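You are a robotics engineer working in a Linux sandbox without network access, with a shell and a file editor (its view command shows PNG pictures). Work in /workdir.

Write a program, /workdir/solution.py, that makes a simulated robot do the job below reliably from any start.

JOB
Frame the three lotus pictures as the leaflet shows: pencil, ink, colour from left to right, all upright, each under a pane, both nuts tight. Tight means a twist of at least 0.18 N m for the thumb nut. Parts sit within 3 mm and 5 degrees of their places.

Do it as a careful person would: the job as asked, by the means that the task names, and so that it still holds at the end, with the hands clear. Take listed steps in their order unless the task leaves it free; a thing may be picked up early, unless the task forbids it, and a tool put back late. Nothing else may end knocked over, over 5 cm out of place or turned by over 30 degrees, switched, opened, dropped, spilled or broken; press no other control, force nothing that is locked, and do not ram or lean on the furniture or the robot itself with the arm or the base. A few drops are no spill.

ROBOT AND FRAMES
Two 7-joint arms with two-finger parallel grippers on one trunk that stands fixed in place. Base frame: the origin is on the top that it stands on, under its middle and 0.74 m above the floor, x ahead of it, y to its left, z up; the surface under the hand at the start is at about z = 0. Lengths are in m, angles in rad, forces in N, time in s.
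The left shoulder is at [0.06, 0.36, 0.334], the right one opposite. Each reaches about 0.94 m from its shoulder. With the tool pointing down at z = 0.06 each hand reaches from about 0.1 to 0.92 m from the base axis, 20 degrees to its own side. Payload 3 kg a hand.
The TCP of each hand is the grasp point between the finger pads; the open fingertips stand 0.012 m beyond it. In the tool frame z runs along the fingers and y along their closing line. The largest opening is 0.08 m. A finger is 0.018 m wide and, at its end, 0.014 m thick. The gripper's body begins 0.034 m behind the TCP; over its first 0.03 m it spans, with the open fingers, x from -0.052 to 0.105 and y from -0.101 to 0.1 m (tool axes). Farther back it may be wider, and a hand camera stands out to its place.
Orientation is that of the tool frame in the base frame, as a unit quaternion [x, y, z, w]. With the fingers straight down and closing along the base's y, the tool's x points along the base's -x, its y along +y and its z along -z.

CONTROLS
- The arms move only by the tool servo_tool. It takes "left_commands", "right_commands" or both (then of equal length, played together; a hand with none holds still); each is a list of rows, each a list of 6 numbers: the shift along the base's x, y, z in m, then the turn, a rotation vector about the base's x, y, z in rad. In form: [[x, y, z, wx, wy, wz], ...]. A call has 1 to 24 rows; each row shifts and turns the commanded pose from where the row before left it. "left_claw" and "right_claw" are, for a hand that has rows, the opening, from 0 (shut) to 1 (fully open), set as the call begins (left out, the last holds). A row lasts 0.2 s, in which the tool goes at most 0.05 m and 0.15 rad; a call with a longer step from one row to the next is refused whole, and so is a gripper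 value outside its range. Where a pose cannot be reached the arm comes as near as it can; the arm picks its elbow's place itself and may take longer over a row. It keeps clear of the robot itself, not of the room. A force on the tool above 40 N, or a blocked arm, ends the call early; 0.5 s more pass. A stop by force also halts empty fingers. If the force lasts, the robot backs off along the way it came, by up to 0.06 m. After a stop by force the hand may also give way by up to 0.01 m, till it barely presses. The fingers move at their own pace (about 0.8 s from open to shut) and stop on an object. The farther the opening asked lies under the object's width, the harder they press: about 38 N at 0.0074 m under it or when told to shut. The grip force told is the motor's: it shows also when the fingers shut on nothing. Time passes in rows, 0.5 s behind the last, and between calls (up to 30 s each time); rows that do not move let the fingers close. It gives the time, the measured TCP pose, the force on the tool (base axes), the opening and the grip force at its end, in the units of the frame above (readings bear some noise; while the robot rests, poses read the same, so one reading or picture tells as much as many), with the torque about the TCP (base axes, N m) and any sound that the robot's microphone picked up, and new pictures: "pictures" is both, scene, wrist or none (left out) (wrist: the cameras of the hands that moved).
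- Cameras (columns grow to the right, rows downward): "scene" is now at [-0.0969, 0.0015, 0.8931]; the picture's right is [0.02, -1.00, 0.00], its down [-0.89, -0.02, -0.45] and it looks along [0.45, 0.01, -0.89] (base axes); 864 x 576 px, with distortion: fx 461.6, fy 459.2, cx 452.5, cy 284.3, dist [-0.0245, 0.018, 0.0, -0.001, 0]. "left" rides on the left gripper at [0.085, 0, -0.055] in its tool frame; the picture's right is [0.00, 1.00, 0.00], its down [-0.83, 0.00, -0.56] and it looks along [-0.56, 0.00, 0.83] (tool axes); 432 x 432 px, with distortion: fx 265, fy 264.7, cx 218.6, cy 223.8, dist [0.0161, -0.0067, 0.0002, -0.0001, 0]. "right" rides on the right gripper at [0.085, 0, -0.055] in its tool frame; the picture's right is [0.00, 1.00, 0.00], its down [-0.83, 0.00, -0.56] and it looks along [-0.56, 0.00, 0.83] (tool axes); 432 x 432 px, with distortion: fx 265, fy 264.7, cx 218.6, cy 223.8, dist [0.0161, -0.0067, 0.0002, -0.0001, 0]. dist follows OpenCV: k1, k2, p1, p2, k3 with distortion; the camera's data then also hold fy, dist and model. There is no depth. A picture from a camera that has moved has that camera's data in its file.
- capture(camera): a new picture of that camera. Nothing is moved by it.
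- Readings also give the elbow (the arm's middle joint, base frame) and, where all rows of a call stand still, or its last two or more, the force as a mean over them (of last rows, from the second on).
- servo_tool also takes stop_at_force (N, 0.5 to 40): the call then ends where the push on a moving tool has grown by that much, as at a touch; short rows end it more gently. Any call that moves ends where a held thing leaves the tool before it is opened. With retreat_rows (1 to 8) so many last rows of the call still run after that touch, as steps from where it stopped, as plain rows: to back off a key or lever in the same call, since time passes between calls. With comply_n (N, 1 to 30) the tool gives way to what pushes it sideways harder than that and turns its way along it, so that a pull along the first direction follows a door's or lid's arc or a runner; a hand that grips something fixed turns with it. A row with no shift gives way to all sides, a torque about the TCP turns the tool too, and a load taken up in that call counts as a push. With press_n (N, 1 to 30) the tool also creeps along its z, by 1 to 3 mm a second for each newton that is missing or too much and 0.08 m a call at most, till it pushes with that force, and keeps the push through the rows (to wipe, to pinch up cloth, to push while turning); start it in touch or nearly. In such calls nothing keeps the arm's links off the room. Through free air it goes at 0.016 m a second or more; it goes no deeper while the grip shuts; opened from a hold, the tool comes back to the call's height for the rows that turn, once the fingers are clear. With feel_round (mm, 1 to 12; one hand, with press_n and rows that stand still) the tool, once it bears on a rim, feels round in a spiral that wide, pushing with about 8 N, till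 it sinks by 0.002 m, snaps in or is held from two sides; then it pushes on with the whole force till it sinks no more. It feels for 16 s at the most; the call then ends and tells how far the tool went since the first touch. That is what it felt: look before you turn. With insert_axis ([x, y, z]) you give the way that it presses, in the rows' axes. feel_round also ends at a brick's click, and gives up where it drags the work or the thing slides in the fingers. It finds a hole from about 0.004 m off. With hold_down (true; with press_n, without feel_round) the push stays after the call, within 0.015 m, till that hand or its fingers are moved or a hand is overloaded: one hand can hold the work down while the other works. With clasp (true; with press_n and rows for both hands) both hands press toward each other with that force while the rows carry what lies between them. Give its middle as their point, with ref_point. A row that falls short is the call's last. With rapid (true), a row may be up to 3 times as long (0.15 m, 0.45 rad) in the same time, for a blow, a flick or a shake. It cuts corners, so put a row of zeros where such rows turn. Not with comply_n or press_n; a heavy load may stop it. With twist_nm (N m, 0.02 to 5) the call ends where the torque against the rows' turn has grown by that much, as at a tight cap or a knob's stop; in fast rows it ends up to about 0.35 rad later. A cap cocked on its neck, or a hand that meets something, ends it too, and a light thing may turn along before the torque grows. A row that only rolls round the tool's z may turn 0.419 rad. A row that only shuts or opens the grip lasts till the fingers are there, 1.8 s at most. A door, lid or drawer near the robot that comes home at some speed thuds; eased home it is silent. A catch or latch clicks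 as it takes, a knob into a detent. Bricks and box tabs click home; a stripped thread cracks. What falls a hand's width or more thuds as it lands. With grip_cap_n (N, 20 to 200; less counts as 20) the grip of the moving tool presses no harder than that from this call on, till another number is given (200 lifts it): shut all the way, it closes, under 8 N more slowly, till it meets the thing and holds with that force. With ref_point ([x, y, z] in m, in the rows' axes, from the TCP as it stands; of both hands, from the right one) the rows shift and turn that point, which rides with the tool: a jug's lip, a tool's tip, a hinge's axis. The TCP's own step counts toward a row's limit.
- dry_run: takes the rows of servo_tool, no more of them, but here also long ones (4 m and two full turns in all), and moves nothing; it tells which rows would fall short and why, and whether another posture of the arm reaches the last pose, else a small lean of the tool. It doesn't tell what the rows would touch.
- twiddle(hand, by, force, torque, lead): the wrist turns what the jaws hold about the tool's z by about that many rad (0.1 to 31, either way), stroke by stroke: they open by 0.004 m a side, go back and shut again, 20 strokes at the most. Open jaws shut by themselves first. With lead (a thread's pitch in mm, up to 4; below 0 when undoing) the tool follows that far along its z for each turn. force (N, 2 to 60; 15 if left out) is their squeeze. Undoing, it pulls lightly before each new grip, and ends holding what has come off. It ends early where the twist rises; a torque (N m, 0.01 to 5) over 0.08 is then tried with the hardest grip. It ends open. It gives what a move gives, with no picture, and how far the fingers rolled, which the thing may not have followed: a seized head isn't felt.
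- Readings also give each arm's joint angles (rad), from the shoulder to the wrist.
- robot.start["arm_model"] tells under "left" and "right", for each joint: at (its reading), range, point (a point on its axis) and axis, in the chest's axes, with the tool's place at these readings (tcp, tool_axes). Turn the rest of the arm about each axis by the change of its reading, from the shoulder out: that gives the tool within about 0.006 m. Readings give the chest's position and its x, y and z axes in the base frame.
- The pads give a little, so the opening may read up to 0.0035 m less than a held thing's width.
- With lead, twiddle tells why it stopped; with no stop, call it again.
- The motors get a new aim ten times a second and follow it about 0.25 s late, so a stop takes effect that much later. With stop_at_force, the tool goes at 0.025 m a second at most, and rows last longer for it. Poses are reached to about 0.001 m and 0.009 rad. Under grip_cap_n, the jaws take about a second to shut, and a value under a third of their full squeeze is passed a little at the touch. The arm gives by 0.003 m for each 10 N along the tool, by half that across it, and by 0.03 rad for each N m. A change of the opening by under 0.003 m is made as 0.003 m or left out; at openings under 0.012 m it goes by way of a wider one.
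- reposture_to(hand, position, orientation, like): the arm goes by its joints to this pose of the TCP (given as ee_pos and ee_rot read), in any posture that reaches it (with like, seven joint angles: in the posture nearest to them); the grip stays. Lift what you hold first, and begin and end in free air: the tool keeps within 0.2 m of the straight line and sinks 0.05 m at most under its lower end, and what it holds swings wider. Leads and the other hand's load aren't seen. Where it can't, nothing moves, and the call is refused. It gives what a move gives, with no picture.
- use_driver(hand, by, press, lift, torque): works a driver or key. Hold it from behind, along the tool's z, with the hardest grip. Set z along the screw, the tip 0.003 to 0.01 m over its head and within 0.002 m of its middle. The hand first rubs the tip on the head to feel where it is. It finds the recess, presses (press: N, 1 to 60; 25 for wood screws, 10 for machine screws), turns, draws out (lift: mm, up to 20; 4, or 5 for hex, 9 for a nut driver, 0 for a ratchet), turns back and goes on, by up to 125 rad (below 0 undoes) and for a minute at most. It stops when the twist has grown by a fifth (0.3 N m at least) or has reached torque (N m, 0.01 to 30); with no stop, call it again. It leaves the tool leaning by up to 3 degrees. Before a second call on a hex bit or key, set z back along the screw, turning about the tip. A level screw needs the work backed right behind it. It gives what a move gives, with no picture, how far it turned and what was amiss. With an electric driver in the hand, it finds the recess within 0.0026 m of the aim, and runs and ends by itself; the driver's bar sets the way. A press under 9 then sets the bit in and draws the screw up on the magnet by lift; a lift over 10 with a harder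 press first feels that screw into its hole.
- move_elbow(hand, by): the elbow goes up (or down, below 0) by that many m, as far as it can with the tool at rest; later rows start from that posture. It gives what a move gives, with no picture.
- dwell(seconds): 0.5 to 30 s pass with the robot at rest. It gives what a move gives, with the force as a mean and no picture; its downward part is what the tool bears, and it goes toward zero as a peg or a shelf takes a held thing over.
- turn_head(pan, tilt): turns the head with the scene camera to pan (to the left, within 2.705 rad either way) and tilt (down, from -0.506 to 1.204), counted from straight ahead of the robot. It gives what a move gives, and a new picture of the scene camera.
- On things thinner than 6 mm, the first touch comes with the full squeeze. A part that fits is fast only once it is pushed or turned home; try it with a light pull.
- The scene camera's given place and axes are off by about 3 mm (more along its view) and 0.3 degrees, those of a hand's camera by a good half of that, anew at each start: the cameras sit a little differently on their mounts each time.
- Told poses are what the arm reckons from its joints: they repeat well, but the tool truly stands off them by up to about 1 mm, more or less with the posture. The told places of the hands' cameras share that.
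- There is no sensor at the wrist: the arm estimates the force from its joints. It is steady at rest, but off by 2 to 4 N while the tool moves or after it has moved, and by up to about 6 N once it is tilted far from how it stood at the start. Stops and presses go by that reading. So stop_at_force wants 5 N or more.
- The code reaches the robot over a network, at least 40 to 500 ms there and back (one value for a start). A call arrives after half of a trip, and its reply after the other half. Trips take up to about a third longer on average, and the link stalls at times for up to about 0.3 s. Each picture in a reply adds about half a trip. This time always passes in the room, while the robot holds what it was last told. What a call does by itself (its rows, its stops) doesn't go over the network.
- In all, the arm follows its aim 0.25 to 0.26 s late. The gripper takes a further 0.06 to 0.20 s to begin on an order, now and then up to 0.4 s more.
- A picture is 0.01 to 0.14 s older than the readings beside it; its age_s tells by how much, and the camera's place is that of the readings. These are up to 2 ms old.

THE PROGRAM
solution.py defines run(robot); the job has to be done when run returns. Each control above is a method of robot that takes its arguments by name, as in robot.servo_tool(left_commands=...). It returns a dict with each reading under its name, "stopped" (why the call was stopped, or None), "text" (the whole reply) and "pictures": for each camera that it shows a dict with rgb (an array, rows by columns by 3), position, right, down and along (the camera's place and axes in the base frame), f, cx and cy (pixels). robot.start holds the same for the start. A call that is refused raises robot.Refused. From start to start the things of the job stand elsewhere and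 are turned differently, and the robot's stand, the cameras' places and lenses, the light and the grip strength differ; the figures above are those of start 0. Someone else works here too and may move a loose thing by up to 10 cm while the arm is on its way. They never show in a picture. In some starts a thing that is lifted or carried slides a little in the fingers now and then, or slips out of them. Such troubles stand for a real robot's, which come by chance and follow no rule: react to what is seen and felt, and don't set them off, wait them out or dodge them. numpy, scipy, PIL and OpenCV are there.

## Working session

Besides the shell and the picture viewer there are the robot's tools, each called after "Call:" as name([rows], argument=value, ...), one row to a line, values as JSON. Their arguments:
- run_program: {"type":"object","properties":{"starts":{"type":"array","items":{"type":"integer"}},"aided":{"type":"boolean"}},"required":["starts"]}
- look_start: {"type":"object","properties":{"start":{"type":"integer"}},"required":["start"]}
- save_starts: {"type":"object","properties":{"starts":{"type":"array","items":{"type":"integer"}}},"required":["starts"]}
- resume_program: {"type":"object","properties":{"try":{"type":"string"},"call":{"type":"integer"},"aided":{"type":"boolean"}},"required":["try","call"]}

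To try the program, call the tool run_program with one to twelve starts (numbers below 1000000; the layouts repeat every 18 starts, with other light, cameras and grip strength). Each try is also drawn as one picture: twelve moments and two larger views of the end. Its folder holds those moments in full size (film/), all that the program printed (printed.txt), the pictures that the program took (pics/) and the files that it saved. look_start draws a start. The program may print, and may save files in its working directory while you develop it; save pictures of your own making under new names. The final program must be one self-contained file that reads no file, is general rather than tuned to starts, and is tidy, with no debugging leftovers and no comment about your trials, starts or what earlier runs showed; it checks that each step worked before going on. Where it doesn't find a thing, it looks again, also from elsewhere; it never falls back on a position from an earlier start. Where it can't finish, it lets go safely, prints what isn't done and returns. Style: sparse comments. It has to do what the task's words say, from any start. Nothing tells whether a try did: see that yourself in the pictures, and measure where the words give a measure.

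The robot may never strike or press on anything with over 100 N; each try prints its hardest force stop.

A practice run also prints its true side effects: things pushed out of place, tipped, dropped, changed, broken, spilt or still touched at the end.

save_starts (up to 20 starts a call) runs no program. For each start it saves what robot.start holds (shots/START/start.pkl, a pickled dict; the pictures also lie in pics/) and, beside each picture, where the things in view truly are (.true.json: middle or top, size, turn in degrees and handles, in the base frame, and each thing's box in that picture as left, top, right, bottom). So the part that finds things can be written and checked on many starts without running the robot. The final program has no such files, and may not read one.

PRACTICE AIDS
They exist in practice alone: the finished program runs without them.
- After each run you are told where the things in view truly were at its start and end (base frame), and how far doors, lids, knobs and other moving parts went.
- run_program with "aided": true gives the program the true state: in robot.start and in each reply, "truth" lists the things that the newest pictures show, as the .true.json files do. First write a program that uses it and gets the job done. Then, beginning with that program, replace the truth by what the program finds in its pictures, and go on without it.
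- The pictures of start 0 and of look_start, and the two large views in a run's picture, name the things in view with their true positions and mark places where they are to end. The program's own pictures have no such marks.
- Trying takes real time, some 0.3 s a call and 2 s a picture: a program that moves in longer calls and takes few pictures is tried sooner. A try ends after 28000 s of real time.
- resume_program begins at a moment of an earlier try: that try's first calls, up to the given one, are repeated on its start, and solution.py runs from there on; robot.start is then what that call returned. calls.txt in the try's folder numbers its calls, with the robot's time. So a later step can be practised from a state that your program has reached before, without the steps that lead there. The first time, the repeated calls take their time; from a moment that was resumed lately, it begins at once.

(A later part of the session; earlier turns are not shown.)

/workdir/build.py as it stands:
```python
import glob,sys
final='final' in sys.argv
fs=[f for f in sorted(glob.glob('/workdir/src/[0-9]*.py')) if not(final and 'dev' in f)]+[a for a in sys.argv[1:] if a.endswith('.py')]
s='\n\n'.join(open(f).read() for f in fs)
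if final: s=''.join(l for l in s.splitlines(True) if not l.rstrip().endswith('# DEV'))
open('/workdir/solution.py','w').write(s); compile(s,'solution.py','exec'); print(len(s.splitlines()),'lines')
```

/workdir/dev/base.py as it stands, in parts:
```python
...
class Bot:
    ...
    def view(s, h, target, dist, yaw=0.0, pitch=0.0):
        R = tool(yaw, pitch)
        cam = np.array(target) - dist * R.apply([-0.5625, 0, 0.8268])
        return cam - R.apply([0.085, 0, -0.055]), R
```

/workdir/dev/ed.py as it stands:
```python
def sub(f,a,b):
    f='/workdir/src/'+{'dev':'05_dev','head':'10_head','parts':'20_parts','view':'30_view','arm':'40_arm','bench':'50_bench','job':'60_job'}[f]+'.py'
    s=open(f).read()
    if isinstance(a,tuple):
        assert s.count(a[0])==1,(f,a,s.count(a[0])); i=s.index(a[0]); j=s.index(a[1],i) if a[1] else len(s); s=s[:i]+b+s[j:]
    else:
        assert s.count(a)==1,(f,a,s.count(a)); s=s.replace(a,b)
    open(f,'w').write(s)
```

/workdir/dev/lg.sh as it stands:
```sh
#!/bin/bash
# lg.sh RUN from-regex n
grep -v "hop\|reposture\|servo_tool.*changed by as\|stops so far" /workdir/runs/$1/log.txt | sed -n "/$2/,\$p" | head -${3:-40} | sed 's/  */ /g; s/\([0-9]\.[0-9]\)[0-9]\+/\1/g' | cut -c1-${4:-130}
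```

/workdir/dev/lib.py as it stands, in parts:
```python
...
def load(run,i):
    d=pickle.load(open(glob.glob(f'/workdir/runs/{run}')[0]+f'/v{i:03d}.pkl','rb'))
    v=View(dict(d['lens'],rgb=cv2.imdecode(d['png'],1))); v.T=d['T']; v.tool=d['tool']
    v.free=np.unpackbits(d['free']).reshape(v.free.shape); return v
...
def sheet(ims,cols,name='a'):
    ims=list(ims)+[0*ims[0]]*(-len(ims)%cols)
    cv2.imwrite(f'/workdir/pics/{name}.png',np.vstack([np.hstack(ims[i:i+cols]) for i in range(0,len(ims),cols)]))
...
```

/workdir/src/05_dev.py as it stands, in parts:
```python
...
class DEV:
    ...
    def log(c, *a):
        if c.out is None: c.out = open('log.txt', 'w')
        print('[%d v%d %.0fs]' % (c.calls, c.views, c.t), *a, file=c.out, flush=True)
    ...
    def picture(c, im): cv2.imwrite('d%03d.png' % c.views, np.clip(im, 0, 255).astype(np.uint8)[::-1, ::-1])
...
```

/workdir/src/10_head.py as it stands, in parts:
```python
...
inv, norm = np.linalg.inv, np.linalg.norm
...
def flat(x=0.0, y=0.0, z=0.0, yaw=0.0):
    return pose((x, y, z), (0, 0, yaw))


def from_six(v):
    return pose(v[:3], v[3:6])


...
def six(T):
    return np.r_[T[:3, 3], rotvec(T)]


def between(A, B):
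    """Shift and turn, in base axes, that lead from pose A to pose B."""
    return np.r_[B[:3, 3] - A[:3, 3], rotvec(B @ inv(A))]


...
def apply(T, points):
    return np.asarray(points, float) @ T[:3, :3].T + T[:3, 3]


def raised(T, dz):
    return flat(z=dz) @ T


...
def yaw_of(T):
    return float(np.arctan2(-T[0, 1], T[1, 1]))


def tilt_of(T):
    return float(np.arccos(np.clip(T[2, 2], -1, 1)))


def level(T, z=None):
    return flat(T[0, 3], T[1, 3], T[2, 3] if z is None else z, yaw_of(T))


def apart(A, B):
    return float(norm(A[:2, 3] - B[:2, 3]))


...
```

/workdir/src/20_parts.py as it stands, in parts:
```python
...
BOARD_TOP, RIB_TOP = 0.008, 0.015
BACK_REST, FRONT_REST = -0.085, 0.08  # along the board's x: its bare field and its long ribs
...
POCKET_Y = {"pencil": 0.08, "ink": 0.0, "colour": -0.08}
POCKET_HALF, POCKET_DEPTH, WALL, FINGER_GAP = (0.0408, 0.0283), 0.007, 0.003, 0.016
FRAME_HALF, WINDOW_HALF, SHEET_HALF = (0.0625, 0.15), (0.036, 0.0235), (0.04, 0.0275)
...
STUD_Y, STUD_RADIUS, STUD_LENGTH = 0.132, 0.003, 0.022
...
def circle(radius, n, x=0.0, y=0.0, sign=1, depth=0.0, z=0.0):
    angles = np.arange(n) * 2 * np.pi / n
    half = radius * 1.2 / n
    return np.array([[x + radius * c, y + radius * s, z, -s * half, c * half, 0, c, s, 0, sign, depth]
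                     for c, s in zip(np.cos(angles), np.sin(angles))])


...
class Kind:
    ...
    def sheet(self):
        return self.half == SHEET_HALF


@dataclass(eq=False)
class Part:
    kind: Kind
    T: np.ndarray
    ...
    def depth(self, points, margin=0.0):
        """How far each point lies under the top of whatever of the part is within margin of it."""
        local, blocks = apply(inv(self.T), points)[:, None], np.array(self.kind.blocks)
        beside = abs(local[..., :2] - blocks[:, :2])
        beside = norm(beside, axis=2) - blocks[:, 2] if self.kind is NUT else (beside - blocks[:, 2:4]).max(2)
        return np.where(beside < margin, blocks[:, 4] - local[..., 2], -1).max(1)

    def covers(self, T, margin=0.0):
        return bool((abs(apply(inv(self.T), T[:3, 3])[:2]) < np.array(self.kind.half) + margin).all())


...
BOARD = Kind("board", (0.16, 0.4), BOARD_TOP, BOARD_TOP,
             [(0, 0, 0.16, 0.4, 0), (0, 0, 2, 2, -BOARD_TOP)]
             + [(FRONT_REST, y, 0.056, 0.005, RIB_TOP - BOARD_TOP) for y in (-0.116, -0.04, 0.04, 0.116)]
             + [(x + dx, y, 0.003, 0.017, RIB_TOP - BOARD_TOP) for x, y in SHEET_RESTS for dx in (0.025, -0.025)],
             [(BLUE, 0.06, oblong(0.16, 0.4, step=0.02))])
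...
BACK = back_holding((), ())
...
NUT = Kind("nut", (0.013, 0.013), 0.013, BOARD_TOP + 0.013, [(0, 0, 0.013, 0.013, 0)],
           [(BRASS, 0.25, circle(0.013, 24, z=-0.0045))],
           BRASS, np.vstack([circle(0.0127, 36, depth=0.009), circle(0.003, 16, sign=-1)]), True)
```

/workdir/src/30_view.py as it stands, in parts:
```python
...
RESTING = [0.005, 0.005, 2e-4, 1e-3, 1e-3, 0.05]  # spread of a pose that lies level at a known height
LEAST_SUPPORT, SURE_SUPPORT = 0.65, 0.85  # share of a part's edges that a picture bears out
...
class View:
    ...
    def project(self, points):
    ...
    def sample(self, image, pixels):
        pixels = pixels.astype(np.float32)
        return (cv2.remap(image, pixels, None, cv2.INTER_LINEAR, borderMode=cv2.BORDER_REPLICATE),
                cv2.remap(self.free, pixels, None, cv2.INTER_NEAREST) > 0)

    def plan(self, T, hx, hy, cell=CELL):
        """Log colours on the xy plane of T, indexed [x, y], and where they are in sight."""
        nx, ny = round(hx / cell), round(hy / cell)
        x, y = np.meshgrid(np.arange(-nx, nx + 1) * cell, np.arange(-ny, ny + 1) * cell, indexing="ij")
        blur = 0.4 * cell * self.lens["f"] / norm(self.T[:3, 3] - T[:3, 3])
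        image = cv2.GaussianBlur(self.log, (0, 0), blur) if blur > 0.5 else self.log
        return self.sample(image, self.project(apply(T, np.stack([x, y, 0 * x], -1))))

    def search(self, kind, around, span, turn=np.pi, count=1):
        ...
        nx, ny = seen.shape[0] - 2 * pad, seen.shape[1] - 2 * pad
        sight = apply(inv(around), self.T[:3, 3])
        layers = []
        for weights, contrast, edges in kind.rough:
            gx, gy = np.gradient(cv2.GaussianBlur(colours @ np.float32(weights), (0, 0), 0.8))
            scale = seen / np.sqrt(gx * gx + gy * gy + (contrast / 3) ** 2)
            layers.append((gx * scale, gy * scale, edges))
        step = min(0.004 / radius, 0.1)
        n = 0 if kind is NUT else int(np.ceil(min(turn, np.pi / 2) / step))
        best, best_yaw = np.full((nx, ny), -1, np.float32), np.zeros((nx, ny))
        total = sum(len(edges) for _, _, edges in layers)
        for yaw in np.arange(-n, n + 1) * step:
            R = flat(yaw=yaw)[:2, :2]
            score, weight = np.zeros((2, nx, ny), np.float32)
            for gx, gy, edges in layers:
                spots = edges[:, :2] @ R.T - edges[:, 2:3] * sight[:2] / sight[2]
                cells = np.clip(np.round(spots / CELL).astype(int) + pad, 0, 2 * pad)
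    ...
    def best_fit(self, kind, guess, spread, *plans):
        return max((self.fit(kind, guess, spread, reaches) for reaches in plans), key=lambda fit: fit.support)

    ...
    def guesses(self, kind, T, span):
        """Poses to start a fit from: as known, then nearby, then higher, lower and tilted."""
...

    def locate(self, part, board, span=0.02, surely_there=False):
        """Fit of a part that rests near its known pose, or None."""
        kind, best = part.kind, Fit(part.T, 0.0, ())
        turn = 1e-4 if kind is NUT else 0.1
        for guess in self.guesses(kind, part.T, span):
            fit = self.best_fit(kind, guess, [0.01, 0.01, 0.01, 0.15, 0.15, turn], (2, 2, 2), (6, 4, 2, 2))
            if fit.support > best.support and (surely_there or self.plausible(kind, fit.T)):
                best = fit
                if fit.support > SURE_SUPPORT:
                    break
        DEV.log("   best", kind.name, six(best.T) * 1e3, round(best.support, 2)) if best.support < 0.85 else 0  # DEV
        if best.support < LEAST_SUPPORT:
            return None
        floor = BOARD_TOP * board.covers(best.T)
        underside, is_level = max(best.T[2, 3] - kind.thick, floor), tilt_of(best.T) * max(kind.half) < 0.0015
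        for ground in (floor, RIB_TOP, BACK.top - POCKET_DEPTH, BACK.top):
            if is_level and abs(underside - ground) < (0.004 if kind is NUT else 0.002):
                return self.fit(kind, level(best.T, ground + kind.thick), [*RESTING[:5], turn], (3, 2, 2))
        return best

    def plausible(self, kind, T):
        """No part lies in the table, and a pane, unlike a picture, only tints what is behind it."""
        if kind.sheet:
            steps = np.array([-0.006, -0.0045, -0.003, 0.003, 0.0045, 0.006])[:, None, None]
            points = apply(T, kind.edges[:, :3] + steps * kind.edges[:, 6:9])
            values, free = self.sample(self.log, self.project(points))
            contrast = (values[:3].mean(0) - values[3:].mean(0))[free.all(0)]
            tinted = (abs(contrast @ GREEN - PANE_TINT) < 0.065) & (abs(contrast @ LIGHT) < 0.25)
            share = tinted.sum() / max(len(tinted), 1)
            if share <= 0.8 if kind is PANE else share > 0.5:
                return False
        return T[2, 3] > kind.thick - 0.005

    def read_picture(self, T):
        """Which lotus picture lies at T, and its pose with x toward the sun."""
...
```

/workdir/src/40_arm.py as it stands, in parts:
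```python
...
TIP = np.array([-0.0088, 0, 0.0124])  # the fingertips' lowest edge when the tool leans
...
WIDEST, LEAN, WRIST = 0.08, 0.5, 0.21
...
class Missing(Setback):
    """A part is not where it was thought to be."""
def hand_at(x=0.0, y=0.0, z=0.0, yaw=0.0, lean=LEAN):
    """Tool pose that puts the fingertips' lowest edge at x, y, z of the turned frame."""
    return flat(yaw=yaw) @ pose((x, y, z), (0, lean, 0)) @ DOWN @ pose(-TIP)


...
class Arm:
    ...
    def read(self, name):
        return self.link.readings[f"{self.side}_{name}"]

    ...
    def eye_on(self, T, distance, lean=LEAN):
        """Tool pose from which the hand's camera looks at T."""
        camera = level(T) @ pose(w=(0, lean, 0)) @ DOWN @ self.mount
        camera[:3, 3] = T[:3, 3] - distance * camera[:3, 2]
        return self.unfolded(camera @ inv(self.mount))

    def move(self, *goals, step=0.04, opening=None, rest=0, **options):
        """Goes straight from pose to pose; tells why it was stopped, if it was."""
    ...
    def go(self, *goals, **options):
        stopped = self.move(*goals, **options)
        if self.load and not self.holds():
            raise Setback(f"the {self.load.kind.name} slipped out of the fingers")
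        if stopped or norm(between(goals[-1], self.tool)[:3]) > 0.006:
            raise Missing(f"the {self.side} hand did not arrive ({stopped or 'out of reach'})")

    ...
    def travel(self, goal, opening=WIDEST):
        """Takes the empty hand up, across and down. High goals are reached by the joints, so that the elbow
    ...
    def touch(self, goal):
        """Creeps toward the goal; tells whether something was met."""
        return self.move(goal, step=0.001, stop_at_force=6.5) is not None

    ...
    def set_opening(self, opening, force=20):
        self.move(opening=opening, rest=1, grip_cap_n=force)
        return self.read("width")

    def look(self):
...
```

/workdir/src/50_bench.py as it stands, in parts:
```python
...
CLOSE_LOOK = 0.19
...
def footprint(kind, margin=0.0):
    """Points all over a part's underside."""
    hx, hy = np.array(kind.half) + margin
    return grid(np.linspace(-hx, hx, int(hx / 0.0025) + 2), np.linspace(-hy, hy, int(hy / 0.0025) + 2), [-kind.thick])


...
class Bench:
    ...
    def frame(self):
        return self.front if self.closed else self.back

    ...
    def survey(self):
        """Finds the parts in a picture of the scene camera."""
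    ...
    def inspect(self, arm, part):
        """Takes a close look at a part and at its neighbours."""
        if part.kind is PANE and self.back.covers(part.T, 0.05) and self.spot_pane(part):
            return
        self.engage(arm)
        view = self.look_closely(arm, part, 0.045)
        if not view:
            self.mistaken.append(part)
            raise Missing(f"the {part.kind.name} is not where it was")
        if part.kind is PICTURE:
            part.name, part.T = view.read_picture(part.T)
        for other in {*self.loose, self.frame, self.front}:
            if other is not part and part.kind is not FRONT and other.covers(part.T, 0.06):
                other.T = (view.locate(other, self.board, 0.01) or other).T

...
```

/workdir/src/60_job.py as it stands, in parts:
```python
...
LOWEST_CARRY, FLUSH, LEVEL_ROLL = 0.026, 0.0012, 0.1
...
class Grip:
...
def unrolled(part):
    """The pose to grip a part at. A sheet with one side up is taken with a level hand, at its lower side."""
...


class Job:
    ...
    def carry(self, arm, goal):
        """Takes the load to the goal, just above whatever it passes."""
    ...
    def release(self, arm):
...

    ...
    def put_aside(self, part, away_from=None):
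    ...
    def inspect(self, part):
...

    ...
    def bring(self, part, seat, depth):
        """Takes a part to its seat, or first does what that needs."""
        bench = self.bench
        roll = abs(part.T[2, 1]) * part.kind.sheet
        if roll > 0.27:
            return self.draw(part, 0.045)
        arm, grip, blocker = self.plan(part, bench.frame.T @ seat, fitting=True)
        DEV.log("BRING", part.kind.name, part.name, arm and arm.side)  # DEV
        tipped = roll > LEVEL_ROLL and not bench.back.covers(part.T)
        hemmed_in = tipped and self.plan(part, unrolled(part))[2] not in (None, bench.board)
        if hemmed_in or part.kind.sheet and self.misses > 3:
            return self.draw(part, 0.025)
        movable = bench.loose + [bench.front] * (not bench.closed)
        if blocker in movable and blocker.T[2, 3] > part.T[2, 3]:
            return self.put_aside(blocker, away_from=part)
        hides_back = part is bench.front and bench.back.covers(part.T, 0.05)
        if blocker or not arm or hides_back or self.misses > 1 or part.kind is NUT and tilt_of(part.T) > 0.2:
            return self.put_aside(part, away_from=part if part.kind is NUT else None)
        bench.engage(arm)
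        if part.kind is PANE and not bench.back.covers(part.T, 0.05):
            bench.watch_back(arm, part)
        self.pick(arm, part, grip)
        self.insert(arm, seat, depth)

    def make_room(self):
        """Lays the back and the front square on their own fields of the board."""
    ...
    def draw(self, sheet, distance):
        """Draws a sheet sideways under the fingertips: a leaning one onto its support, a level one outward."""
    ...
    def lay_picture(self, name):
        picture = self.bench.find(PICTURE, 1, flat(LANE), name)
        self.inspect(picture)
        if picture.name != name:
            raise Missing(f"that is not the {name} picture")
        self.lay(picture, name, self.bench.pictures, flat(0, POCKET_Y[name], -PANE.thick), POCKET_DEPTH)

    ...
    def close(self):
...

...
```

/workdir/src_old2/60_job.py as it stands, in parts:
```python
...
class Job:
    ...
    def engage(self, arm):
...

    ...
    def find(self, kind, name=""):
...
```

View /workdir/pics/a.png

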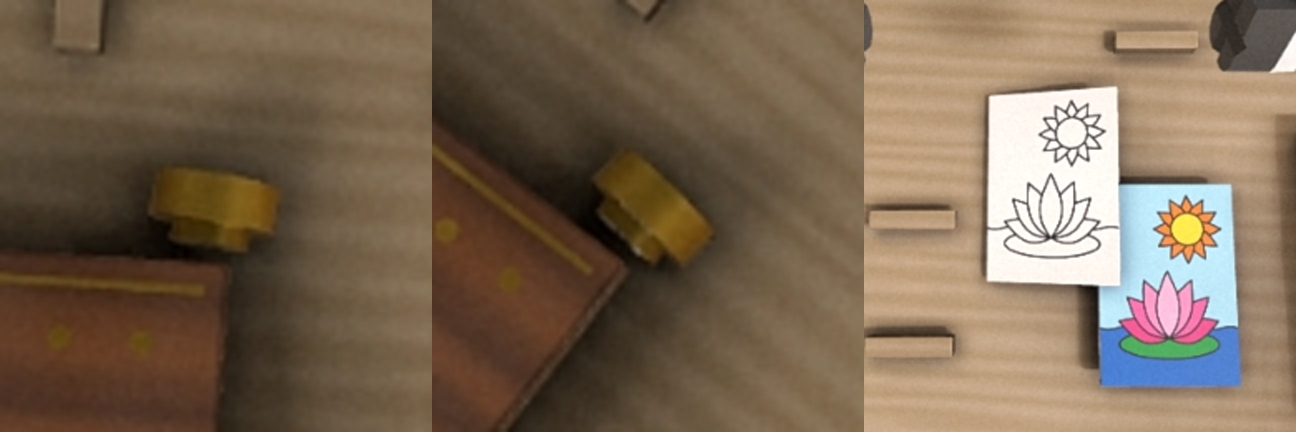

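```bash
cd /workdir/dev && cat x_nut.py | cut -c1-160; cat > t.py <<'E'
from ed import sub
sub('view', ('    def locate(self', '    def plausible'), '''    def locate(self, part, board, span=0.02, surely_there=False):
        """Fit of a part that rests near its known pose, or None."""
        def merit(fit):
            return fit.support - 5 * max(0, apart(fit.T, part.T) - 0.02)

        kind, best = part.kind, None
        turn = 1e-4 if kind.round else 0.1
        for guess in self.guesses(kind, part.T, span):
            fit = self.best_fit(kind, guess, [0.01, 0.01, 0.01, 0.15, 0.15, turn], (2, 2, 2), (6, 4, 2, 2))
            if fit.support < LEAST_SUPPORT or part.name and self.read_picture(fit.T)[0] != part.name:
                continue
            if surely_there or self.plausible(kind, fit.T):
                best = max(best or fit, fit, key=merit)
                if merit(best) > SURE_SUPPORT:
                    break
        DEV.log("   best", kind.name, best and six(best.T) * 1e3, best and round(best.support, 2)) if not best or best.support < 0.85 else 0  # DEV
        if not best or tilt_of(best.T) * max(kind.half) > 0.0015:
            return best
        floor, underside = BOARD_TOP * board.covers(best.T), best.T[2, 3] - kind.thick
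        underside, doubt = (max(underside, floor), 0.004) if kind.name == "nut" else (underside, 0.002)
        for ground in (floor, RIB_TOP, BACK.top - POCKET_DEPTH, BACK.top):
            if abs(underside - ground) < doubt:
                return self.fit(kind, level(best.T, ground + kind.thick), [*RESTING[:5], turn], (3, 2, 2))
        return best

''')
sub('parts','''        return self.half == SHEET_HALF
''','''        return self.half == SHEET_HALF

    @property
    def round(self):
        return self.half[0] == self.half[1]
''')
sub('parts','if self.kind is NUT else (beside','if self.kind.round else (beside')
sub('view','n = 0 if kind is NUT else','n = 0 if kind.round else')
sub('bench','''            part.name, part.T = view.read_picture(part.T)
''','''            part.T = view.read_picture(part.T)[1]
''')
sub('job','''        if picture.name != name:
            raise Missing(f"that is not the {name} picture")
''','')
sub('job',('''        roll = abs(part.T[2, 1]) * part.kind.sheet
        if roll > 0.27''','        hides_back ='),'''        movable = [other for other in bench.loose + [bench.front] * (not bench.closed) if other is not part]
        for other in movable:
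            if other.depth(apply(part.T, footprint(part.kind, -0.002) * [1, 1, 0])).max() > 0.002 and not self.misses:
                return self.put_aside(other, away_from=part)
        roll = abs(part.T[2, 1]) * part.kind.sheet
        if roll > 0.27:
            return self.draw(part, 0.045)
        arm, grip, blocker = self.plan(part, bench.frame.T @ seat, fitting=True)
        DEV.log("BRING", part.kind.name, part.name, arm and arm.side)  # DEV
        tipped = roll > LEVEL_ROLL and not bench.back.covers(part.T)
        hemmed_in = blocker and self.plan(part, unrolled(part))[2] not in (None, bench.board)
        if tipped and hemmed_in or part.kind.sheet and self.misses > 3:
            return self.draw(part, 0.025)
        if hemmed_in and blocker in movable and not self.misses:
            return self.put_aside(blocker, away_from=part)
''')
E
python t.py
```

```text
def run(robot):
    def truth():
        r = robot.capture(camera='left')
        return [(t['name'][:7], t['yaw'], t['centre']) for t in r['truth'] if ('nut' in t['name'] and t['centre'][2] > .03) or 'back' in t['name']]
    def tw(**k):
        r = robot.twiddle(hand='left', **k)
        DEV.log(k, [l for l in r['text'].split('\n') if not l.startswith(('left', 'right', 'time', 'chest', 'head'))], truth())
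        return r
    tw(by=14, lead=1.0, torque=0.06)
    for t in (0.06, 0.12, 0.2, 0.3, 0.4, 0.7):
        tw(by=6, lead=1.0, torque=t)
        for u in (0.1, 0.15, 0.2, 0.27, 0.35, 0.5):
            r = tw(by=-0.8, lead=-1.0, torque=u)
            if not r['stopped']: break
```

```bash
cd /workdir/dev && sed -i 's/ and not self.misses:/ and self.misses < 2:/' ../src/60_job.py && cat > t.py <<'E'
from lib import *
import re,os
DEV.log=lambda *a:None
rows=[]
for d in sorted(glob.glob('/workdir/runs/04[13]_start*')):
    for l in open(d+'/log.txt'):
        m=re.match(r'\[\d+ v(\d+) .*sight \w+ picture \[(.*?)\]',l)
        if m:
            v=load(os.path.basename(d),int(m.group(1))); T=from_six(np.array(m.group(2).split(),float)/1e3)
            n,T2=v.read_picture(T); rows.append((n,*v.debug[:2],abs(yaw_of(T2))>1.5))
            if rows[-1][3]: print(d,m.group(1),n,v.debug)
np.set_printoptions(precision=3)
for n in POCKET_Y:
    r=np.array([x[1:] for x in rows if x[0]==n]); print(n,len(r),r.min(0),r.max(0))
E
python t.py
cat > x_flip.py <<'E'
def run(robot):
    job = Job(robot); b = job.bench
    for arm in job.arms: arm.move(raised(arm.aim, 0.04))
    b.survey(); job.make_room()
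    while not b.closed: job.close()
    nut = b.find(NUT, 2, flat(0, -STUD_Y)); job.inspect(nut)
    arm = b.engage(job.arms[1])
    def shots(label):
        for lean in (LEAN, 0):
            arm.travel(arm.eye_on(flat(*nut.T[:3, 3]), CLOSE_LOOK, lean)); arm.look()
        t = min((t for t in job.link.readings['truth'] if 'nut' in t['name']), key=lambda t: norm(np.array(t['centre']) - nut.T[:3, 3]))
        DEV.log('STATE', label, t); return np.array(t['centre'])
    def take(c, ground, yaw, lean, x, z):
        goal = flat(*c[:2], ground) @ hand_at(x, 0, z, yaw, lean)
        arm.travel(raised(goal, 0.04), opening=0.036); arm.go(raised(goal, 0.015), step=0.005); arm.touch(goal)
        DEV.log('shut', arm.set_opening(0.015, 30))
        nut.T = flat(*c[:2], c[2] + 0.0065)
        arm.load, arm.grip, arm.hold = nut, Grip(None, 0.025, 0.036, 30), inv(arm.tool) @ nut.T
        arm.go(raised(arm.aim, 0.02), step=0.005)
    def put(hand):
        job.carry(arm, raised(hand @ arm.hold, 0.025)); arm.touch(raised(hand, -0.01))
        DEV.log('put', between(hand, arm.tool) * 1e3, arm.read('joint angles'), arm.read('elbow')); job.release(arm)
    c = shots('upright')
    stage = level(b.front.T) @ hand_at(0.04, -0.04, 0.002, lean=1.12)
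    field = level(b.board.T) @ flat(FRONT_REST)
    take(c, BOARD_TOP, 0, -0.3, -0.005, 0.003); put(stage); c = shots('rim')
    take(c, b.frame_top, 0, -0.3, -0.005, 0.007); put(stage); c = shots('head')
    take(c, b.frame_top, 0, 0, -TIP[0], 0.002); put(field @ hand_at(-TIP[0], 0, 0.002, lean=0)); c = shots('head on board')
    take(c, BOARD_TOP, 0, -0.3, -0.005, 0.001); put(stage); c = shots('rim')
    take(c, b.frame_top, 0, 0, -TIP[0], 0.007); put(stage); c = shots('upright')
E
cd .. && python build.py dev/x_flip.py
```

```text
/workdir/runs/041_start37 33 colour (np.float32(0.57475746), np.float32(0.054391973), np.float32(0.051070776), np.float32(0.03332741))
/workdir/runs/043_start46 25 colour (np.float32(0.54988855), np.float32(0.066948965), np.float32(0.063926816), np.float32(0.05383962))
/workdir/runs/043_start46 26 colour (np.float32(0.54585624), np.float32(0.06614419), np.float32(0.06888449), np.float32(0.056380335))
/workdir/runs/043_start46 31 colour (np.float32(0.49408123), np.float32(0.0623071), np.float32(0.055952877), np.float32(0.048287973))
/workdir/runs/043_start46 32 colour (np.float32(0.54587907), np.float32(0.066325314), np.float32(0.06836278), np.float32(0.05356448))
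/workdir/runs/043_start46 39 colour (np.float32(0.5525763), np.float32(0.06928114), np.float32(0.065415144), np.float32(0.05622233))
/workdir/runs/043_start46 45 colour (np.float32(0.49405277), np.float32(0.06308523), np.float32(0.054083366), np.float32(0.051516417))
/workdir/runs/043_start46 46 colour (np.float32(0.5398541), np.float32(0.066284396), np.float32(0.07372963), np.float32(0.055345424))
/workdir/runs/043_start46 58 colour (np.float32(0.48437175), np.float32(0.060302194), np.float32(0.051611647), np.float32(0.050291386))
/workdir/runs/043_start46 59 colour (np.float32(0.54209566), np.float32(0.065494165), np.float32(0.06638358), np.float32(0.054510284))
/workdir/runs/043_start46 64 colour (np.float32(0.49506998), np.float32(0.06475896), np.float32(0.0701024), np.float32(0.04972751))
/workdir/runs/043_start46 65 colour (np.float32(0.55044883), np.float32(0.06715533), np.float32(0.06658552), np.float32(0.055720985))
/workdir/runs/043_start46 70 colour (np.float32(0.49558753), np.float32(0.06255164), np.float32(0.054199733), np.float32(0.04966397))
/workdir/runs/043_start46 71 colour (np.float32(0.5458239), np.float32(0.06597614), np.float32(0.066739544), np.float32(0.054327846))
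/workdir/runs/043_start46 76 colour (np.float32(0.49233747), np.float32(0.06267306), np.float32(0.054446284), np.float32(0.05010817))
/workdir/runs/043_start46 77 colour (np.float32(0.54789823), np.float32(0.06802606), np.float32(0.06923476), np.float32(0.057268877))
/workdir/runs/043_start46 82 colour (np.float32(0.49585938), np.float32(0.06333579), np.float32(0.056699388), np.float32(0.048382435))
/workdir/runs/043_start46 83 colour (np.float32(0.5346142), np.float32(0.064819165), np.float32(0.06853578), np.float32(0.05440594))
/workdir/runs/043_start46 88 colour (np.float32(0.4930872), np.float32(0.061933897), np.float32(0.05417973), np.float32(0.049161367))
/workdir/runs/043_start46 89 colour (np.float32(0.5390005), np.float32(0.064868644), np.float32(0.06645185), np.float32(0.056548405))
/workdir/runs/043_start46 94 colour (np.float32(0.48529005), np.float32(0.061247494), np.float32(0.05743969), np.float32(0.049493212))
/workdir/runs/043_start46 95 colour (np.float32(0.5502559), np.float32(0.06719484), np.float32(0.0676084), np.float32(0.054579094))
/workdir/runs/043_start46 100 colour (np.float32(0.49561995), np.float32(0.06275812), np.float32(0.050740466), np.float32(0.048586316))
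/workdir/runs/043_start46 101 colour (np.float32(0.5472918), np.float32(0.06673657), np.float32(0.06977828), np.float32(0.05396638))
/workdir/runs/043_start46 106 colour (np.float32(0.49673694), np.float32(0.063470006), np.float32(0.055009764), np.float32(0.0506237))
/workdir/runs/043_start46 107 colour (np.float32(0.5554358), np.float32(0.069153845), np.float32(0.069820054), np.float32(0.057026494))
/workdir/runs/043_start46 112 colour (np.float32(0.48950452), np.float32(0.06286117), np.float32(0.054322608), np.float32(0.05159774))
/workdir/runs/043_start46 118 colour (np.float32(0.4810948), np.float32(0.0599698), np.float32(0.05499509), np.float32(0.051233284))
/workdir/runs/043_start46 119 colour (np.float32(0.5541624), np.float32(0.06850452), np.float32(0.06895765), np.float32(0.053827092))
/workdir/runs/043_start46 124 colour (np.float32(0.48778653), np.float32(0.06319317), np.float32(0.06639006), np.float32(0.048235003))
/workdir/runs/043_start46 125 colour (np.float32(0.5504654), np.float32(0.06801638), np.float32(0.07215311), np.float32(0.05511443))
/workdir/runs/043_start46 130 colour (np.float32(0.48809242), np.float32(0.061598573), np.float32(0.055238478), np.float32(0.048808273))
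/workdir/runs/043_start46 131 colour (np.float32(0.54997134), np.float32(0.06778747), np.float32(0.068943985), np.float32(0.05306246))
/workdir/runs/043_start46 136 colour (np.float32(0.49333546), np.float32(0.06177385), np.float32(0.056235287), np.float32(0.048047014))
/workdir/runs/043_start46 137 colour (np.float32(0.53256345), np.float32(0.06348928), np.float32(0.067157656), np.float32(0.05483041))
pencil 101 [0.003 0.012 0.   ] [0.035 0.028 0.   ]
ink 124 [0.004 0.058 0.   ] [0.046 0.104 0.   ]
colour 104 [0.481 0.037 0.   ] [0.791 0.069 1.   ]
1422 lines
```

Call:
run_program(starts=[49], aided=true)

```text
start 49: the program crashed; ended at 75 s after 56 calls; force stops 0; side effects: frame front is still touched; picture: runs/044_start49/film.png
truly, at the start (base frame, m): frame back middle [0.266, -0.063, 0.029], turned -90.0 degrees; pencil picture middle [0.396, 0.152, 0.017], turned -90.0 degrees; acrylic pane middle [0.396, -0.278, 0.017], turned -90.0 degrees; ink picture middle [0.266, 0.257, 0.017], turned -90.0 degrees; acrylic pane middle [0.266, -0.383, 0.017], turned -90.0 degrees; colour picture middle [0.266, 0.152, 0.017], turned -90.0 degrees; acrylic pane middle [0.266, -0.278, 0.017], turned -90.0 degrees; frame front middle [0.431, -0.063, 0.02], turned -90.0 degrees; thumb nut middle [0.346, 0.336, 0.015], turned -167.0 degrees; thumb nut middle [0.373, -0.409, 0.015], turned 132.0 degrees; framing leaflet middle [0.631, 0.033, 0.133], turned -89.0 degrees; framing board middle [0.351, -0.063, 0.008], turned -90.0 degrees
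truly, at the end (base frame, m): frame back middle [0.266, -0.063, 0.029], turned -90.0 degrees; pencil picture middle [0.396, 0.152, 0.017], turned -90.0 degrees; acrylic pane middle [0.396, -0.278, 0.017], turned -90.0 degrees; ink picture middle [0.266, 0.257, 0.017], turned -90.0 degrees; acrylic pane middle [0.266, -0.383, 0.017], turned -90.0 degrees; colour picture middle [0.266, 0.152, 0.017], turned -90.0 degrees; acrylic pane middle [0.266, -0.278, 0.017], turned -90.0 degrees; frame front middle [0.384, -0.063, 0.04], turned -90.0 degrees; thumb nut middle [0.346, 0.336, 0.015], turned -167.0 degrees; thumb nut middle [0.373, -0.409, 0.015], turned 132.0 degrees; framing board middle [0.351, -0.063, 0.008], turned -90.0 degrees; framing leaflet middle [0.631, 0.033, 0.133], turned -89.0 degrees
Traceback (most recent call last):
  File "solution.py", line 1397, in run
    while not b.closed: job.close()
                        ~~~~~~~~~^^
  File "solution.py", line 1300, in close
    self.bring(front, seat, STUD_LENGTH)
    ~~~~~~~~~~^^^^^^^^^^^^^^^^^^^^^^^^^^
  File "solution.py", line 1201, in bring
    self.insert(arm, seat, depth)
    ~~~~~~~~~~~^^^^^^^^^^^^^^^^^^
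  File "solution.py", line 1147, in insert
    raise Missing("the frame is not where it was")
<run_path>.Missing: the frame is not where it was
```

```bash
cd /workdir && sed -i 's/    while not b.closed: job.close()/    b.back.kind = replace(back_holding(POCKET_Y, POCKET_Y), rough=BACK.rough)\n    while not b.closed: job.close()/' dev/x_flip.py && echo 'LEAST_SUPPORT = 0.5' >> dev/x_flip.py && python build.py dev/x_flip.py; dev/lg.sh 044_start49 BRING 10
```

```text
1424 lines
[48 v14 63s] BRING front left
[50 v15 65s] sight left front [431.9 -61.9 25.2 0.2 -0.7 1.4] moved [ 0.1 0.0 0.1 0.0 -0.3 -0.3] 1.0
[52 v15 71s] at grip [-0.3 -0.5 -0.1] [ 7.2 40. 6.4 300. 0. ] 0.0 0.0
[53 v15 72s] shut 326 32.8
[56 v16 75s] hold [-0.4 -0.6 0.2 -0.7 -3.9 -1.3] 1.0 102
```

Call:
run_program(starts=[49], aided=true)

```text
start 49: the program crashed; ended at 130 s after 91 calls; force stops 0; side effects: none; picture: runs/045_start49/film.png
truly, at the start (base frame, m): frame back middle [0.266, -0.063, 0.029], turned -90.0 degrees; pencil picture middle [0.396, 0.152, 0.017], turned -90.0 degrees; acrylic pane middle [0.396, -0.278, 0.017], turned -90.0 degrees; ink picture middle [0.266, 0.257, 0.017], turned -90.0 degrees; acrylic pane middle [0.266, -0.383, 0.017], turned -90.0 degrees; colour picture middle [0.266, 0.152, 0.017], turned -90.0 degrees; acrylic pane middle [0.266, -0.278, 0.017], turned -90.0 degrees; frame front middle [0.431, -0.063, 0.02], turned -90.0 degrees; thumb nut middle [0.346, 0.336, 0.015], turned -167.0 degrees; thumb nut middle [0.373, -0.409, 0.015], turned 132.0 degrees; framing leaflet middle [0.631, 0.033, 0.133], turned -89.0 degrees; framing board middle [0.351, -0.063, 0.008], turned -90.0 degrees
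truly, at the end (base frame, m): frame back middle [0.266, -0.063, 0.029], turned -90.0 degrees; pencil picture middle [0.396, 0.152, 0.017], turned -90.0 degrees; acrylic pane middle [0.396, -0.278, 0.017], turned -90.0 degrees; ink picture middle [0.266, 0.257, 0.017], turned -90.0 degrees; acrylic pane middle [0.266, -0.383, 0.017], turned -90.0 degrees; colour picture middle [0.266, 0.152, 0.017], turned -90.0 degrees; acrylic pane middle [0.266, -0.278, 0.017], turned -90.0 degrees; frame front middle [0.266, -0.062, 0.032], turned -90.0 degrees; thumb nut middle [0.346, 0.336, 0.015], turned -167.0 degrees; thumb nut middle [0.38, -0.407, 0.015], turned 120.0 degrees; framing board middle [0.351, -0.063, 0.008], turned -90.0 degrees; painting t-shirt middle [0.218, -0.826, 0.026], its own corners (two of the hem, then the upper outer ends) [[0.235, -0.834, 0.001], [0.201, -0.775, 0.001], [0.179, -0.739, 0.005], [0.284, -0.899, 0.001]], the middle of its top edge [0.217, -0.711, 0.001], 24% lying open
Traceback (most recent call last):
  File "solution.py", line 1419, in run
    take(c, BOARD_TOP, 0, -0.3, -0.005, 0.003); put(stage); c = shots('rim')
    ~~~~^^^^^^^^^^^^^^^^^^^^^^^^^^^^^^^^^^^^^^
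  File "solution.py", line 1412, in take
    arm.go(raised(arm.aim, 0.02), step=0.005)
    ~~~~~~^^^^^^^^^^^^^^^^^^^^^^^^^^^^^^^^^^^
  File "solution.py", line 642, in go
    raise Setback(f"the {self.load.kind.name} slipped out of the fingers")
<run_path>.Setback: the nut slipped out of the fingers
```

```bash
cd /workdir && tail -8 runs/045_start49/log.txt | cut -c1-330
```

```text
[73 v17 103s]     reposture_to left [420.1 380.5 360. ] F [0.1, -0.1, -1.0] [-0.05 -0.61 -0.    2.58 -0.    1.17 -0.06] w 0.08 
[76 v17 107s]     reposture_to right [ 406.  -406.6  120.5] F [0.9, 0.2, -1.2] [ 0.02  0.1  -0.13  2.54 -0.05  1.   -0.08] w 0.08 
[78 v18 109s]   sight right nut [ 372.76 -408.3    20.94   -0.     -0.03    0.23] moved [-3.24 -1.64 -0.06 -0.   -0.03  0.23] 0.97
[80 v18 111s]     reposture_to right [ 402.7 -408.2  120.3] F [1.0, 0.0, -2.1] [ 0.02  0.09 -0.13  2.55 -0.05  1.   -0.08] w 0.08 
[84 v19 115s]     reposture_to right [ 376.  -412.6  122.6] F [-0.4, 0.7, -1.5] [-0.21 -0.19  0.05  2.98  0.04  0.35 -0.2 ] w 0.08 
[86 v20 116s] STATE upright {'name': 'thumb nut', 'centre': [0.373, -0.409, 0.015], 'size': [0.026, 0.026, 0.013], 'yaw': 132.0, 'tilt': 0, 'foot_top_z': [0.008, 0.021]}
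[89 v20 127s]     servo_tool right [ 355.  -408.8   22.4] F [1.3, 0.4, -0.7] [-0.05  0.11 -0.11] w 0.0355 stopped in row 16 (right hand): the force on the tool changed by as much as was asked; the commanded pose now lies on the row's line, as far along as 
[90 v20 128s] shut 0.0154
```

```bash
cd /workdir && sed -i 's/-0.3, -0.005, 0.003)/-0.3, 0.011, 0.0075)/; s/-0.3, -0.005, 0.007)/-0.3, 0.011, 0.009)/; s/-0.3, -0.005, 0.001)/-0.3, 0.012, 0.006)/' dev/x_flip.py && python build.py dev/x_flip.py
```

```text
1424 lines
```

Call:
run_program(starts=[49], aided=true)

```text
start 49: the program ran to its end; ended at 301 s after 185 calls; force stops 0; side effects: none; picture: runs/046_start49/film.png
truly, at the start (base frame, m): frame back middle [0.266, -0.063, 0.029], turned -90.0 degrees; pencil picture middle [0.396, 0.152, 0.017], turned -90.0 degrees; acrylic pane middle [0.396, -0.278, 0.017], turned -90.0 degrees; ink picture middle [0.266, 0.257, 0.017], turned -90.0 degrees; acrylic pane middle [0.266, -0.383, 0.017], turned -90.0 degrees; colour picture middle [0.266, 0.152, 0.017], turned -90.0 degrees; acrylic pane middle [0.266, -0.278, 0.017], turned -90.0 degrees; frame front middle [0.431, -0.063, 0.02], turned -90.0 degrees; thumb nut middle [0.346, 0.336, 0.015], turned -167.0 degrees; thumb nut middle [0.373, -0.409, 0.015], turned 132.0 degrees; framing leaflet middle [0.631, 0.033, 0.133], turned -89.0 degrees; framing board middle [0.351, -0.063, 0.008], turned -90.0 degrees
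truly, at the end (base frame, m): frame back middle [0.266, -0.063, 0.029], turned -90.0 degrees; pencil picture middle [0.396, 0.152, 0.017], turned -90.0 degrees; acrylic pane middle [0.396, -0.278, 0.017], turned -90.0 degrees; ink picture middle [0.266, 0.257, 0.017], turned -90.0 degrees; acrylic pane middle [0.266, -0.383, 0.017], turned -90.0 degrees; colour picture middle [0.266, 0.152, 0.017], turned -90.0 degrees; acrylic pane middle [0.266, -0.278, 0.017], turned -90.0 degrees; frame front middle [0.267, -0.062, 0.032], turned -90.0 degrees; thumb nut middle [0.346, 0.336, 0.015], turned -167.0 degrees; thumb nut middle [0.312, -0.102, 0.044], turned 113.0 degrees; framing board middle [0.351, -0.063, 0.008], turned -90.0 degrees; framing leaflet middle [0.631, 0.033, 0.133], turned -89.0 degrees
```

```bash
cd /workdir && sed -n '/STATE/,$p' runs/046_start49/log.txt | grep -v reposture | sed "s/  */ /g; s/stopped in row.*changed.*/T/; s/'name': 'thumb nut', //" | cut -c1-200
```

```text
[95 v20 127s] STATE upright {'centre': [0.373, -0.409, 0.015], 'size': [0.026, 0.026, 0.013], 'yaw': 132.0, 'tilt': 0, 'foot_top_z': [0.008, 0.021]}
[99 v20 138s] shut 0.025
[103 v20 152s] servo_tool right [ 314.3 -101.3 54.1] F [0.6, 1.1, 0.8] [-0.17 -0.04 0.18] w 0.025 T
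[103 v20 152s] put [-0.69 0.64 1.43 1.5 -2.8 1.82] [-1.895, -0.791, 2.435, 2.1, 0.81, 1.717, -0.087] [0.1969, -0.122, 0.5121]
[113 v22 165s] STATE rim {'centre': [0.306, -0.098, 0.049], 'size': [0.026, 0.026, 0.013], 'yaw': 90.0, 'tilt': 90, 'foot_top_z': [0.032, 0.066]}
[117 v22 178s] shut 0.0234
[121 v22 191s] servo_tool right [ 315.5 -103. 50.7] F [-1.2, 0.6, 1.4] [-0.11 -0.01 0.1 ] w 0.0234 T
[121 v22 191s] put [ 0.51 -1.06 -1.97 -0. 1.65 -4.32] [0.681, 0.627, -0.143, 2.133, 0.545, 1.496, 0.138] [0.263, -0.2111, 0.5421]
[131 v24 202s] STATE head {'centre': [0.31, -0.103, 0.044], 'size': [0.026, 0.026, 0.013], 'yaw': 67.0, 'tilt': 180, 'foot_top_z': [0.037, 0.05]}
[135 v24 211s] shut 0.0234
[139 v24 222s] servo_tool right [433. -62.4 22.4] F [-0.4, -0.8, -0.7] [0.03 0.06 0.02] w 0.0234 T
[139 v24 222s] put [ 0.98 0.21 0. 2. -2. 2. ] [0.672, 0.457, 0.002, 2.435, -0.003, 0.246, 0.675] [0.2271, -0.2272, 0.581]
[149 v26 235s] STATE head on board {'centre': [0.432, -0.062, 0.015], 'size': [0.026, 0.026, 0.013], 'yaw': 67.0, 'tilt': 180, 'foot_top_z': [0.008, 0.021]}
[153 v26 244s] shut 0.0234
[157 v26 256s] servo_tool right [ 315.9 -101.8 51.4] F [0.1, 0.5, 1.7] [-0.11 -0.05 0.17] w 0.0234 T
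[157 v26 256s] put [ 0.91 0.14 -1.27 2.99 -0.04 7.97] [0.258, 0.639, 0.274, 2.147, 0.344, 1.401, 0.305] [0.298, -0.2738, 0.5399]
[167 v28 267s] STATE rim {'centre': [0.31, -0.102, 0.049], 'size': [0.026, 0.026, 0.013], 'yaw': 90.0, 'tilt': 90, 'foot_top_z': [0.032, 0.066]}
[171 v28 277s] shut 0.0234
[175 v28 289s] servo_tool right [ 315.6 -101.8 50.6] F [-1.0, 0.5, 1.2] [-0.12 0.01 0.16] w 0.0234 T
[175 v28 289s] put [ 0.61 0.14 -2.07 1.49 -0.04 1.82] [0.476, 0.62, 0.061, 2.14, 0.452, 1.443, 0.216] [0.2799, -0.241, 0.543]
[185 v30 300s] STATE upright {'centre': [0.312, -0.102, 0.044], 'size': [0.026, 0.026, 0.013], 'yaw': 113.0, 'tilt': 0, 'foot_top_z': [0.037, 0.05]}
```

```bash
cd /workdir/dev && cat >> lib.py <<'E'
def crop(run,i,p,r=54,size=432):
    v=load(run,i); c=v.project(p).round().astype(int)
    im=cv2.copyMakeBorder(v.rgb.astype(np.uint8),*[300]*4,0)[c[1]+300-r:c[1]+300+r,c[0]+300-r:c[0]+300+r]
    return cv2.resize(im,(size,size),interpolation=cv2.INTER_CUBIC)[::-1,::-1,::-1]
E
cat > t.py <<'E'
from lib import *
P=[(0.373,-0.409,0.015),(0.306,-0.098,0.049),(0.31,-0.103,0.044),(0.432,-0.062,0.015),(0.31,-0.102,0.049),(0.312,-0.102,0.044)]
sheet([crop('046_start49',19+2*i+j,p,30,200) for j in (0,1) for i,p in enumerate(P)],6)
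E
python t.py
```

```text
(no output)
```

View /workdir/pics/a.png

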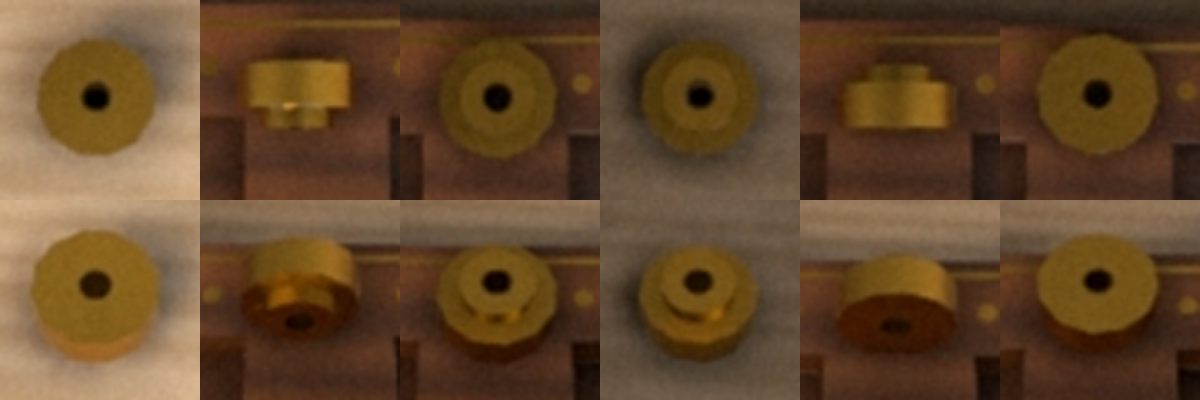

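```bash
cd /workdir/dev && cat > t.py <<'E'
from lib import *
import re,os
DEV.log=lambda *a:None
UP=replace(NUT,edges=np.vstack([circle(0.0127,36,depth=0.009,z=-0.004),circle(0.003,16,sign=-1)]))
def feat(v,T):
    T=level(T)
    rings=np.array([circle(r,36)[:,:3] for r in (0.0067,0.0091)])
    val,_=v.sample(v.log.mean(2),v.project(apply(T,rings)))
    sp=[0.01,0.01,0.01,1e-3,1e-3,1e-4]
    return [np.median(val[0]-val[1]), np.mean(abs(val[0]-val[1]))]+[v.best_fit(k,T,sp,(2,2,2),(6,4,2,2)).support for k in (NUT,UP)]
rows={0:[],1:[]}
for d in sorted(glob.glob('/workdir/runs/04[13]_start*')):
    for l in open(d+'/log.txt'):
        m=re.match(r'\[\d+ v(\d+) .*sight \w+ nut \[(.*?)\]',l)
        if m:
            v=load(os.path.basename(d),int(m.group(1))); T=from_six(np.array(m.group(2).split(),float)/1e3)
            s=T[:3,3]-v.T[:3,3]; ang=np.arccos(-s[2]/norm(s))
            rows[int(ang>0.3)].append(feat(v,T)+[ang,T[2,3]])
np.set_printoptions(precision=3)
for k,r in rows.items(): print(k,len(r)); print(np.percentile(r,[0,3,50,97,100],axis=0))
for i,p in ((23,(0.31,-0.103,0.05)),(25,(0.432,-0.062,0.021))):
    for j in (0,1):
        v=load('046_start49',i+j); f=v.locate(Part(NUT,flat(*p)),Part(BOARD,flat(.35)))
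        print(i+j,six(f.T)*1e3,f.support,np.array(feat(v,f.T)))
E
python t.py
```

```text
0 257
[[-0.022  0.007  0.617  0.584  0.07   0.011]
 [-0.013  0.01   0.857  0.846  0.082  0.013]
 [-0.002  0.018  1.     0.929  0.099  0.021]
 [ 0.011  0.037  1.     1.     0.115  0.058]
 [ 0.017  0.053  1.     1.     0.277  0.058]]
1 157
[[-0.022  0.007  0.434  0.271  0.471  0.013]
 [-0.015  0.009  0.735  0.527  0.482  0.021]
 [-0.005  0.017  0.943  0.67   0.718  0.021]
 [ 0.006  0.035  1.     0.713  0.736  0.057]
 [ 0.015  0.042  1.     0.731  0.797  0.057]]
23 [ 309.993 -102.809   46.52    15.763   22.257   -0.002] 0.8914340445251769 [0.167 0.161 0.891 0.891]
24 [ 321.16  -102.69    34.209   -5.565  252.266   -0.046] 0.9287094849771818 [0.135 0.123 0.721 0.671]
25 [432.354 -62.218  20.949   0.006  -0.02   -0.017] 0.7279725060636385 [0.188 0.207 0.962 0.942]
26 [441.241 -62.219   8.764  -8.493 328.695   1.721] 0.8766497391851329 [0.104 0.125 0.676 0.881]
```

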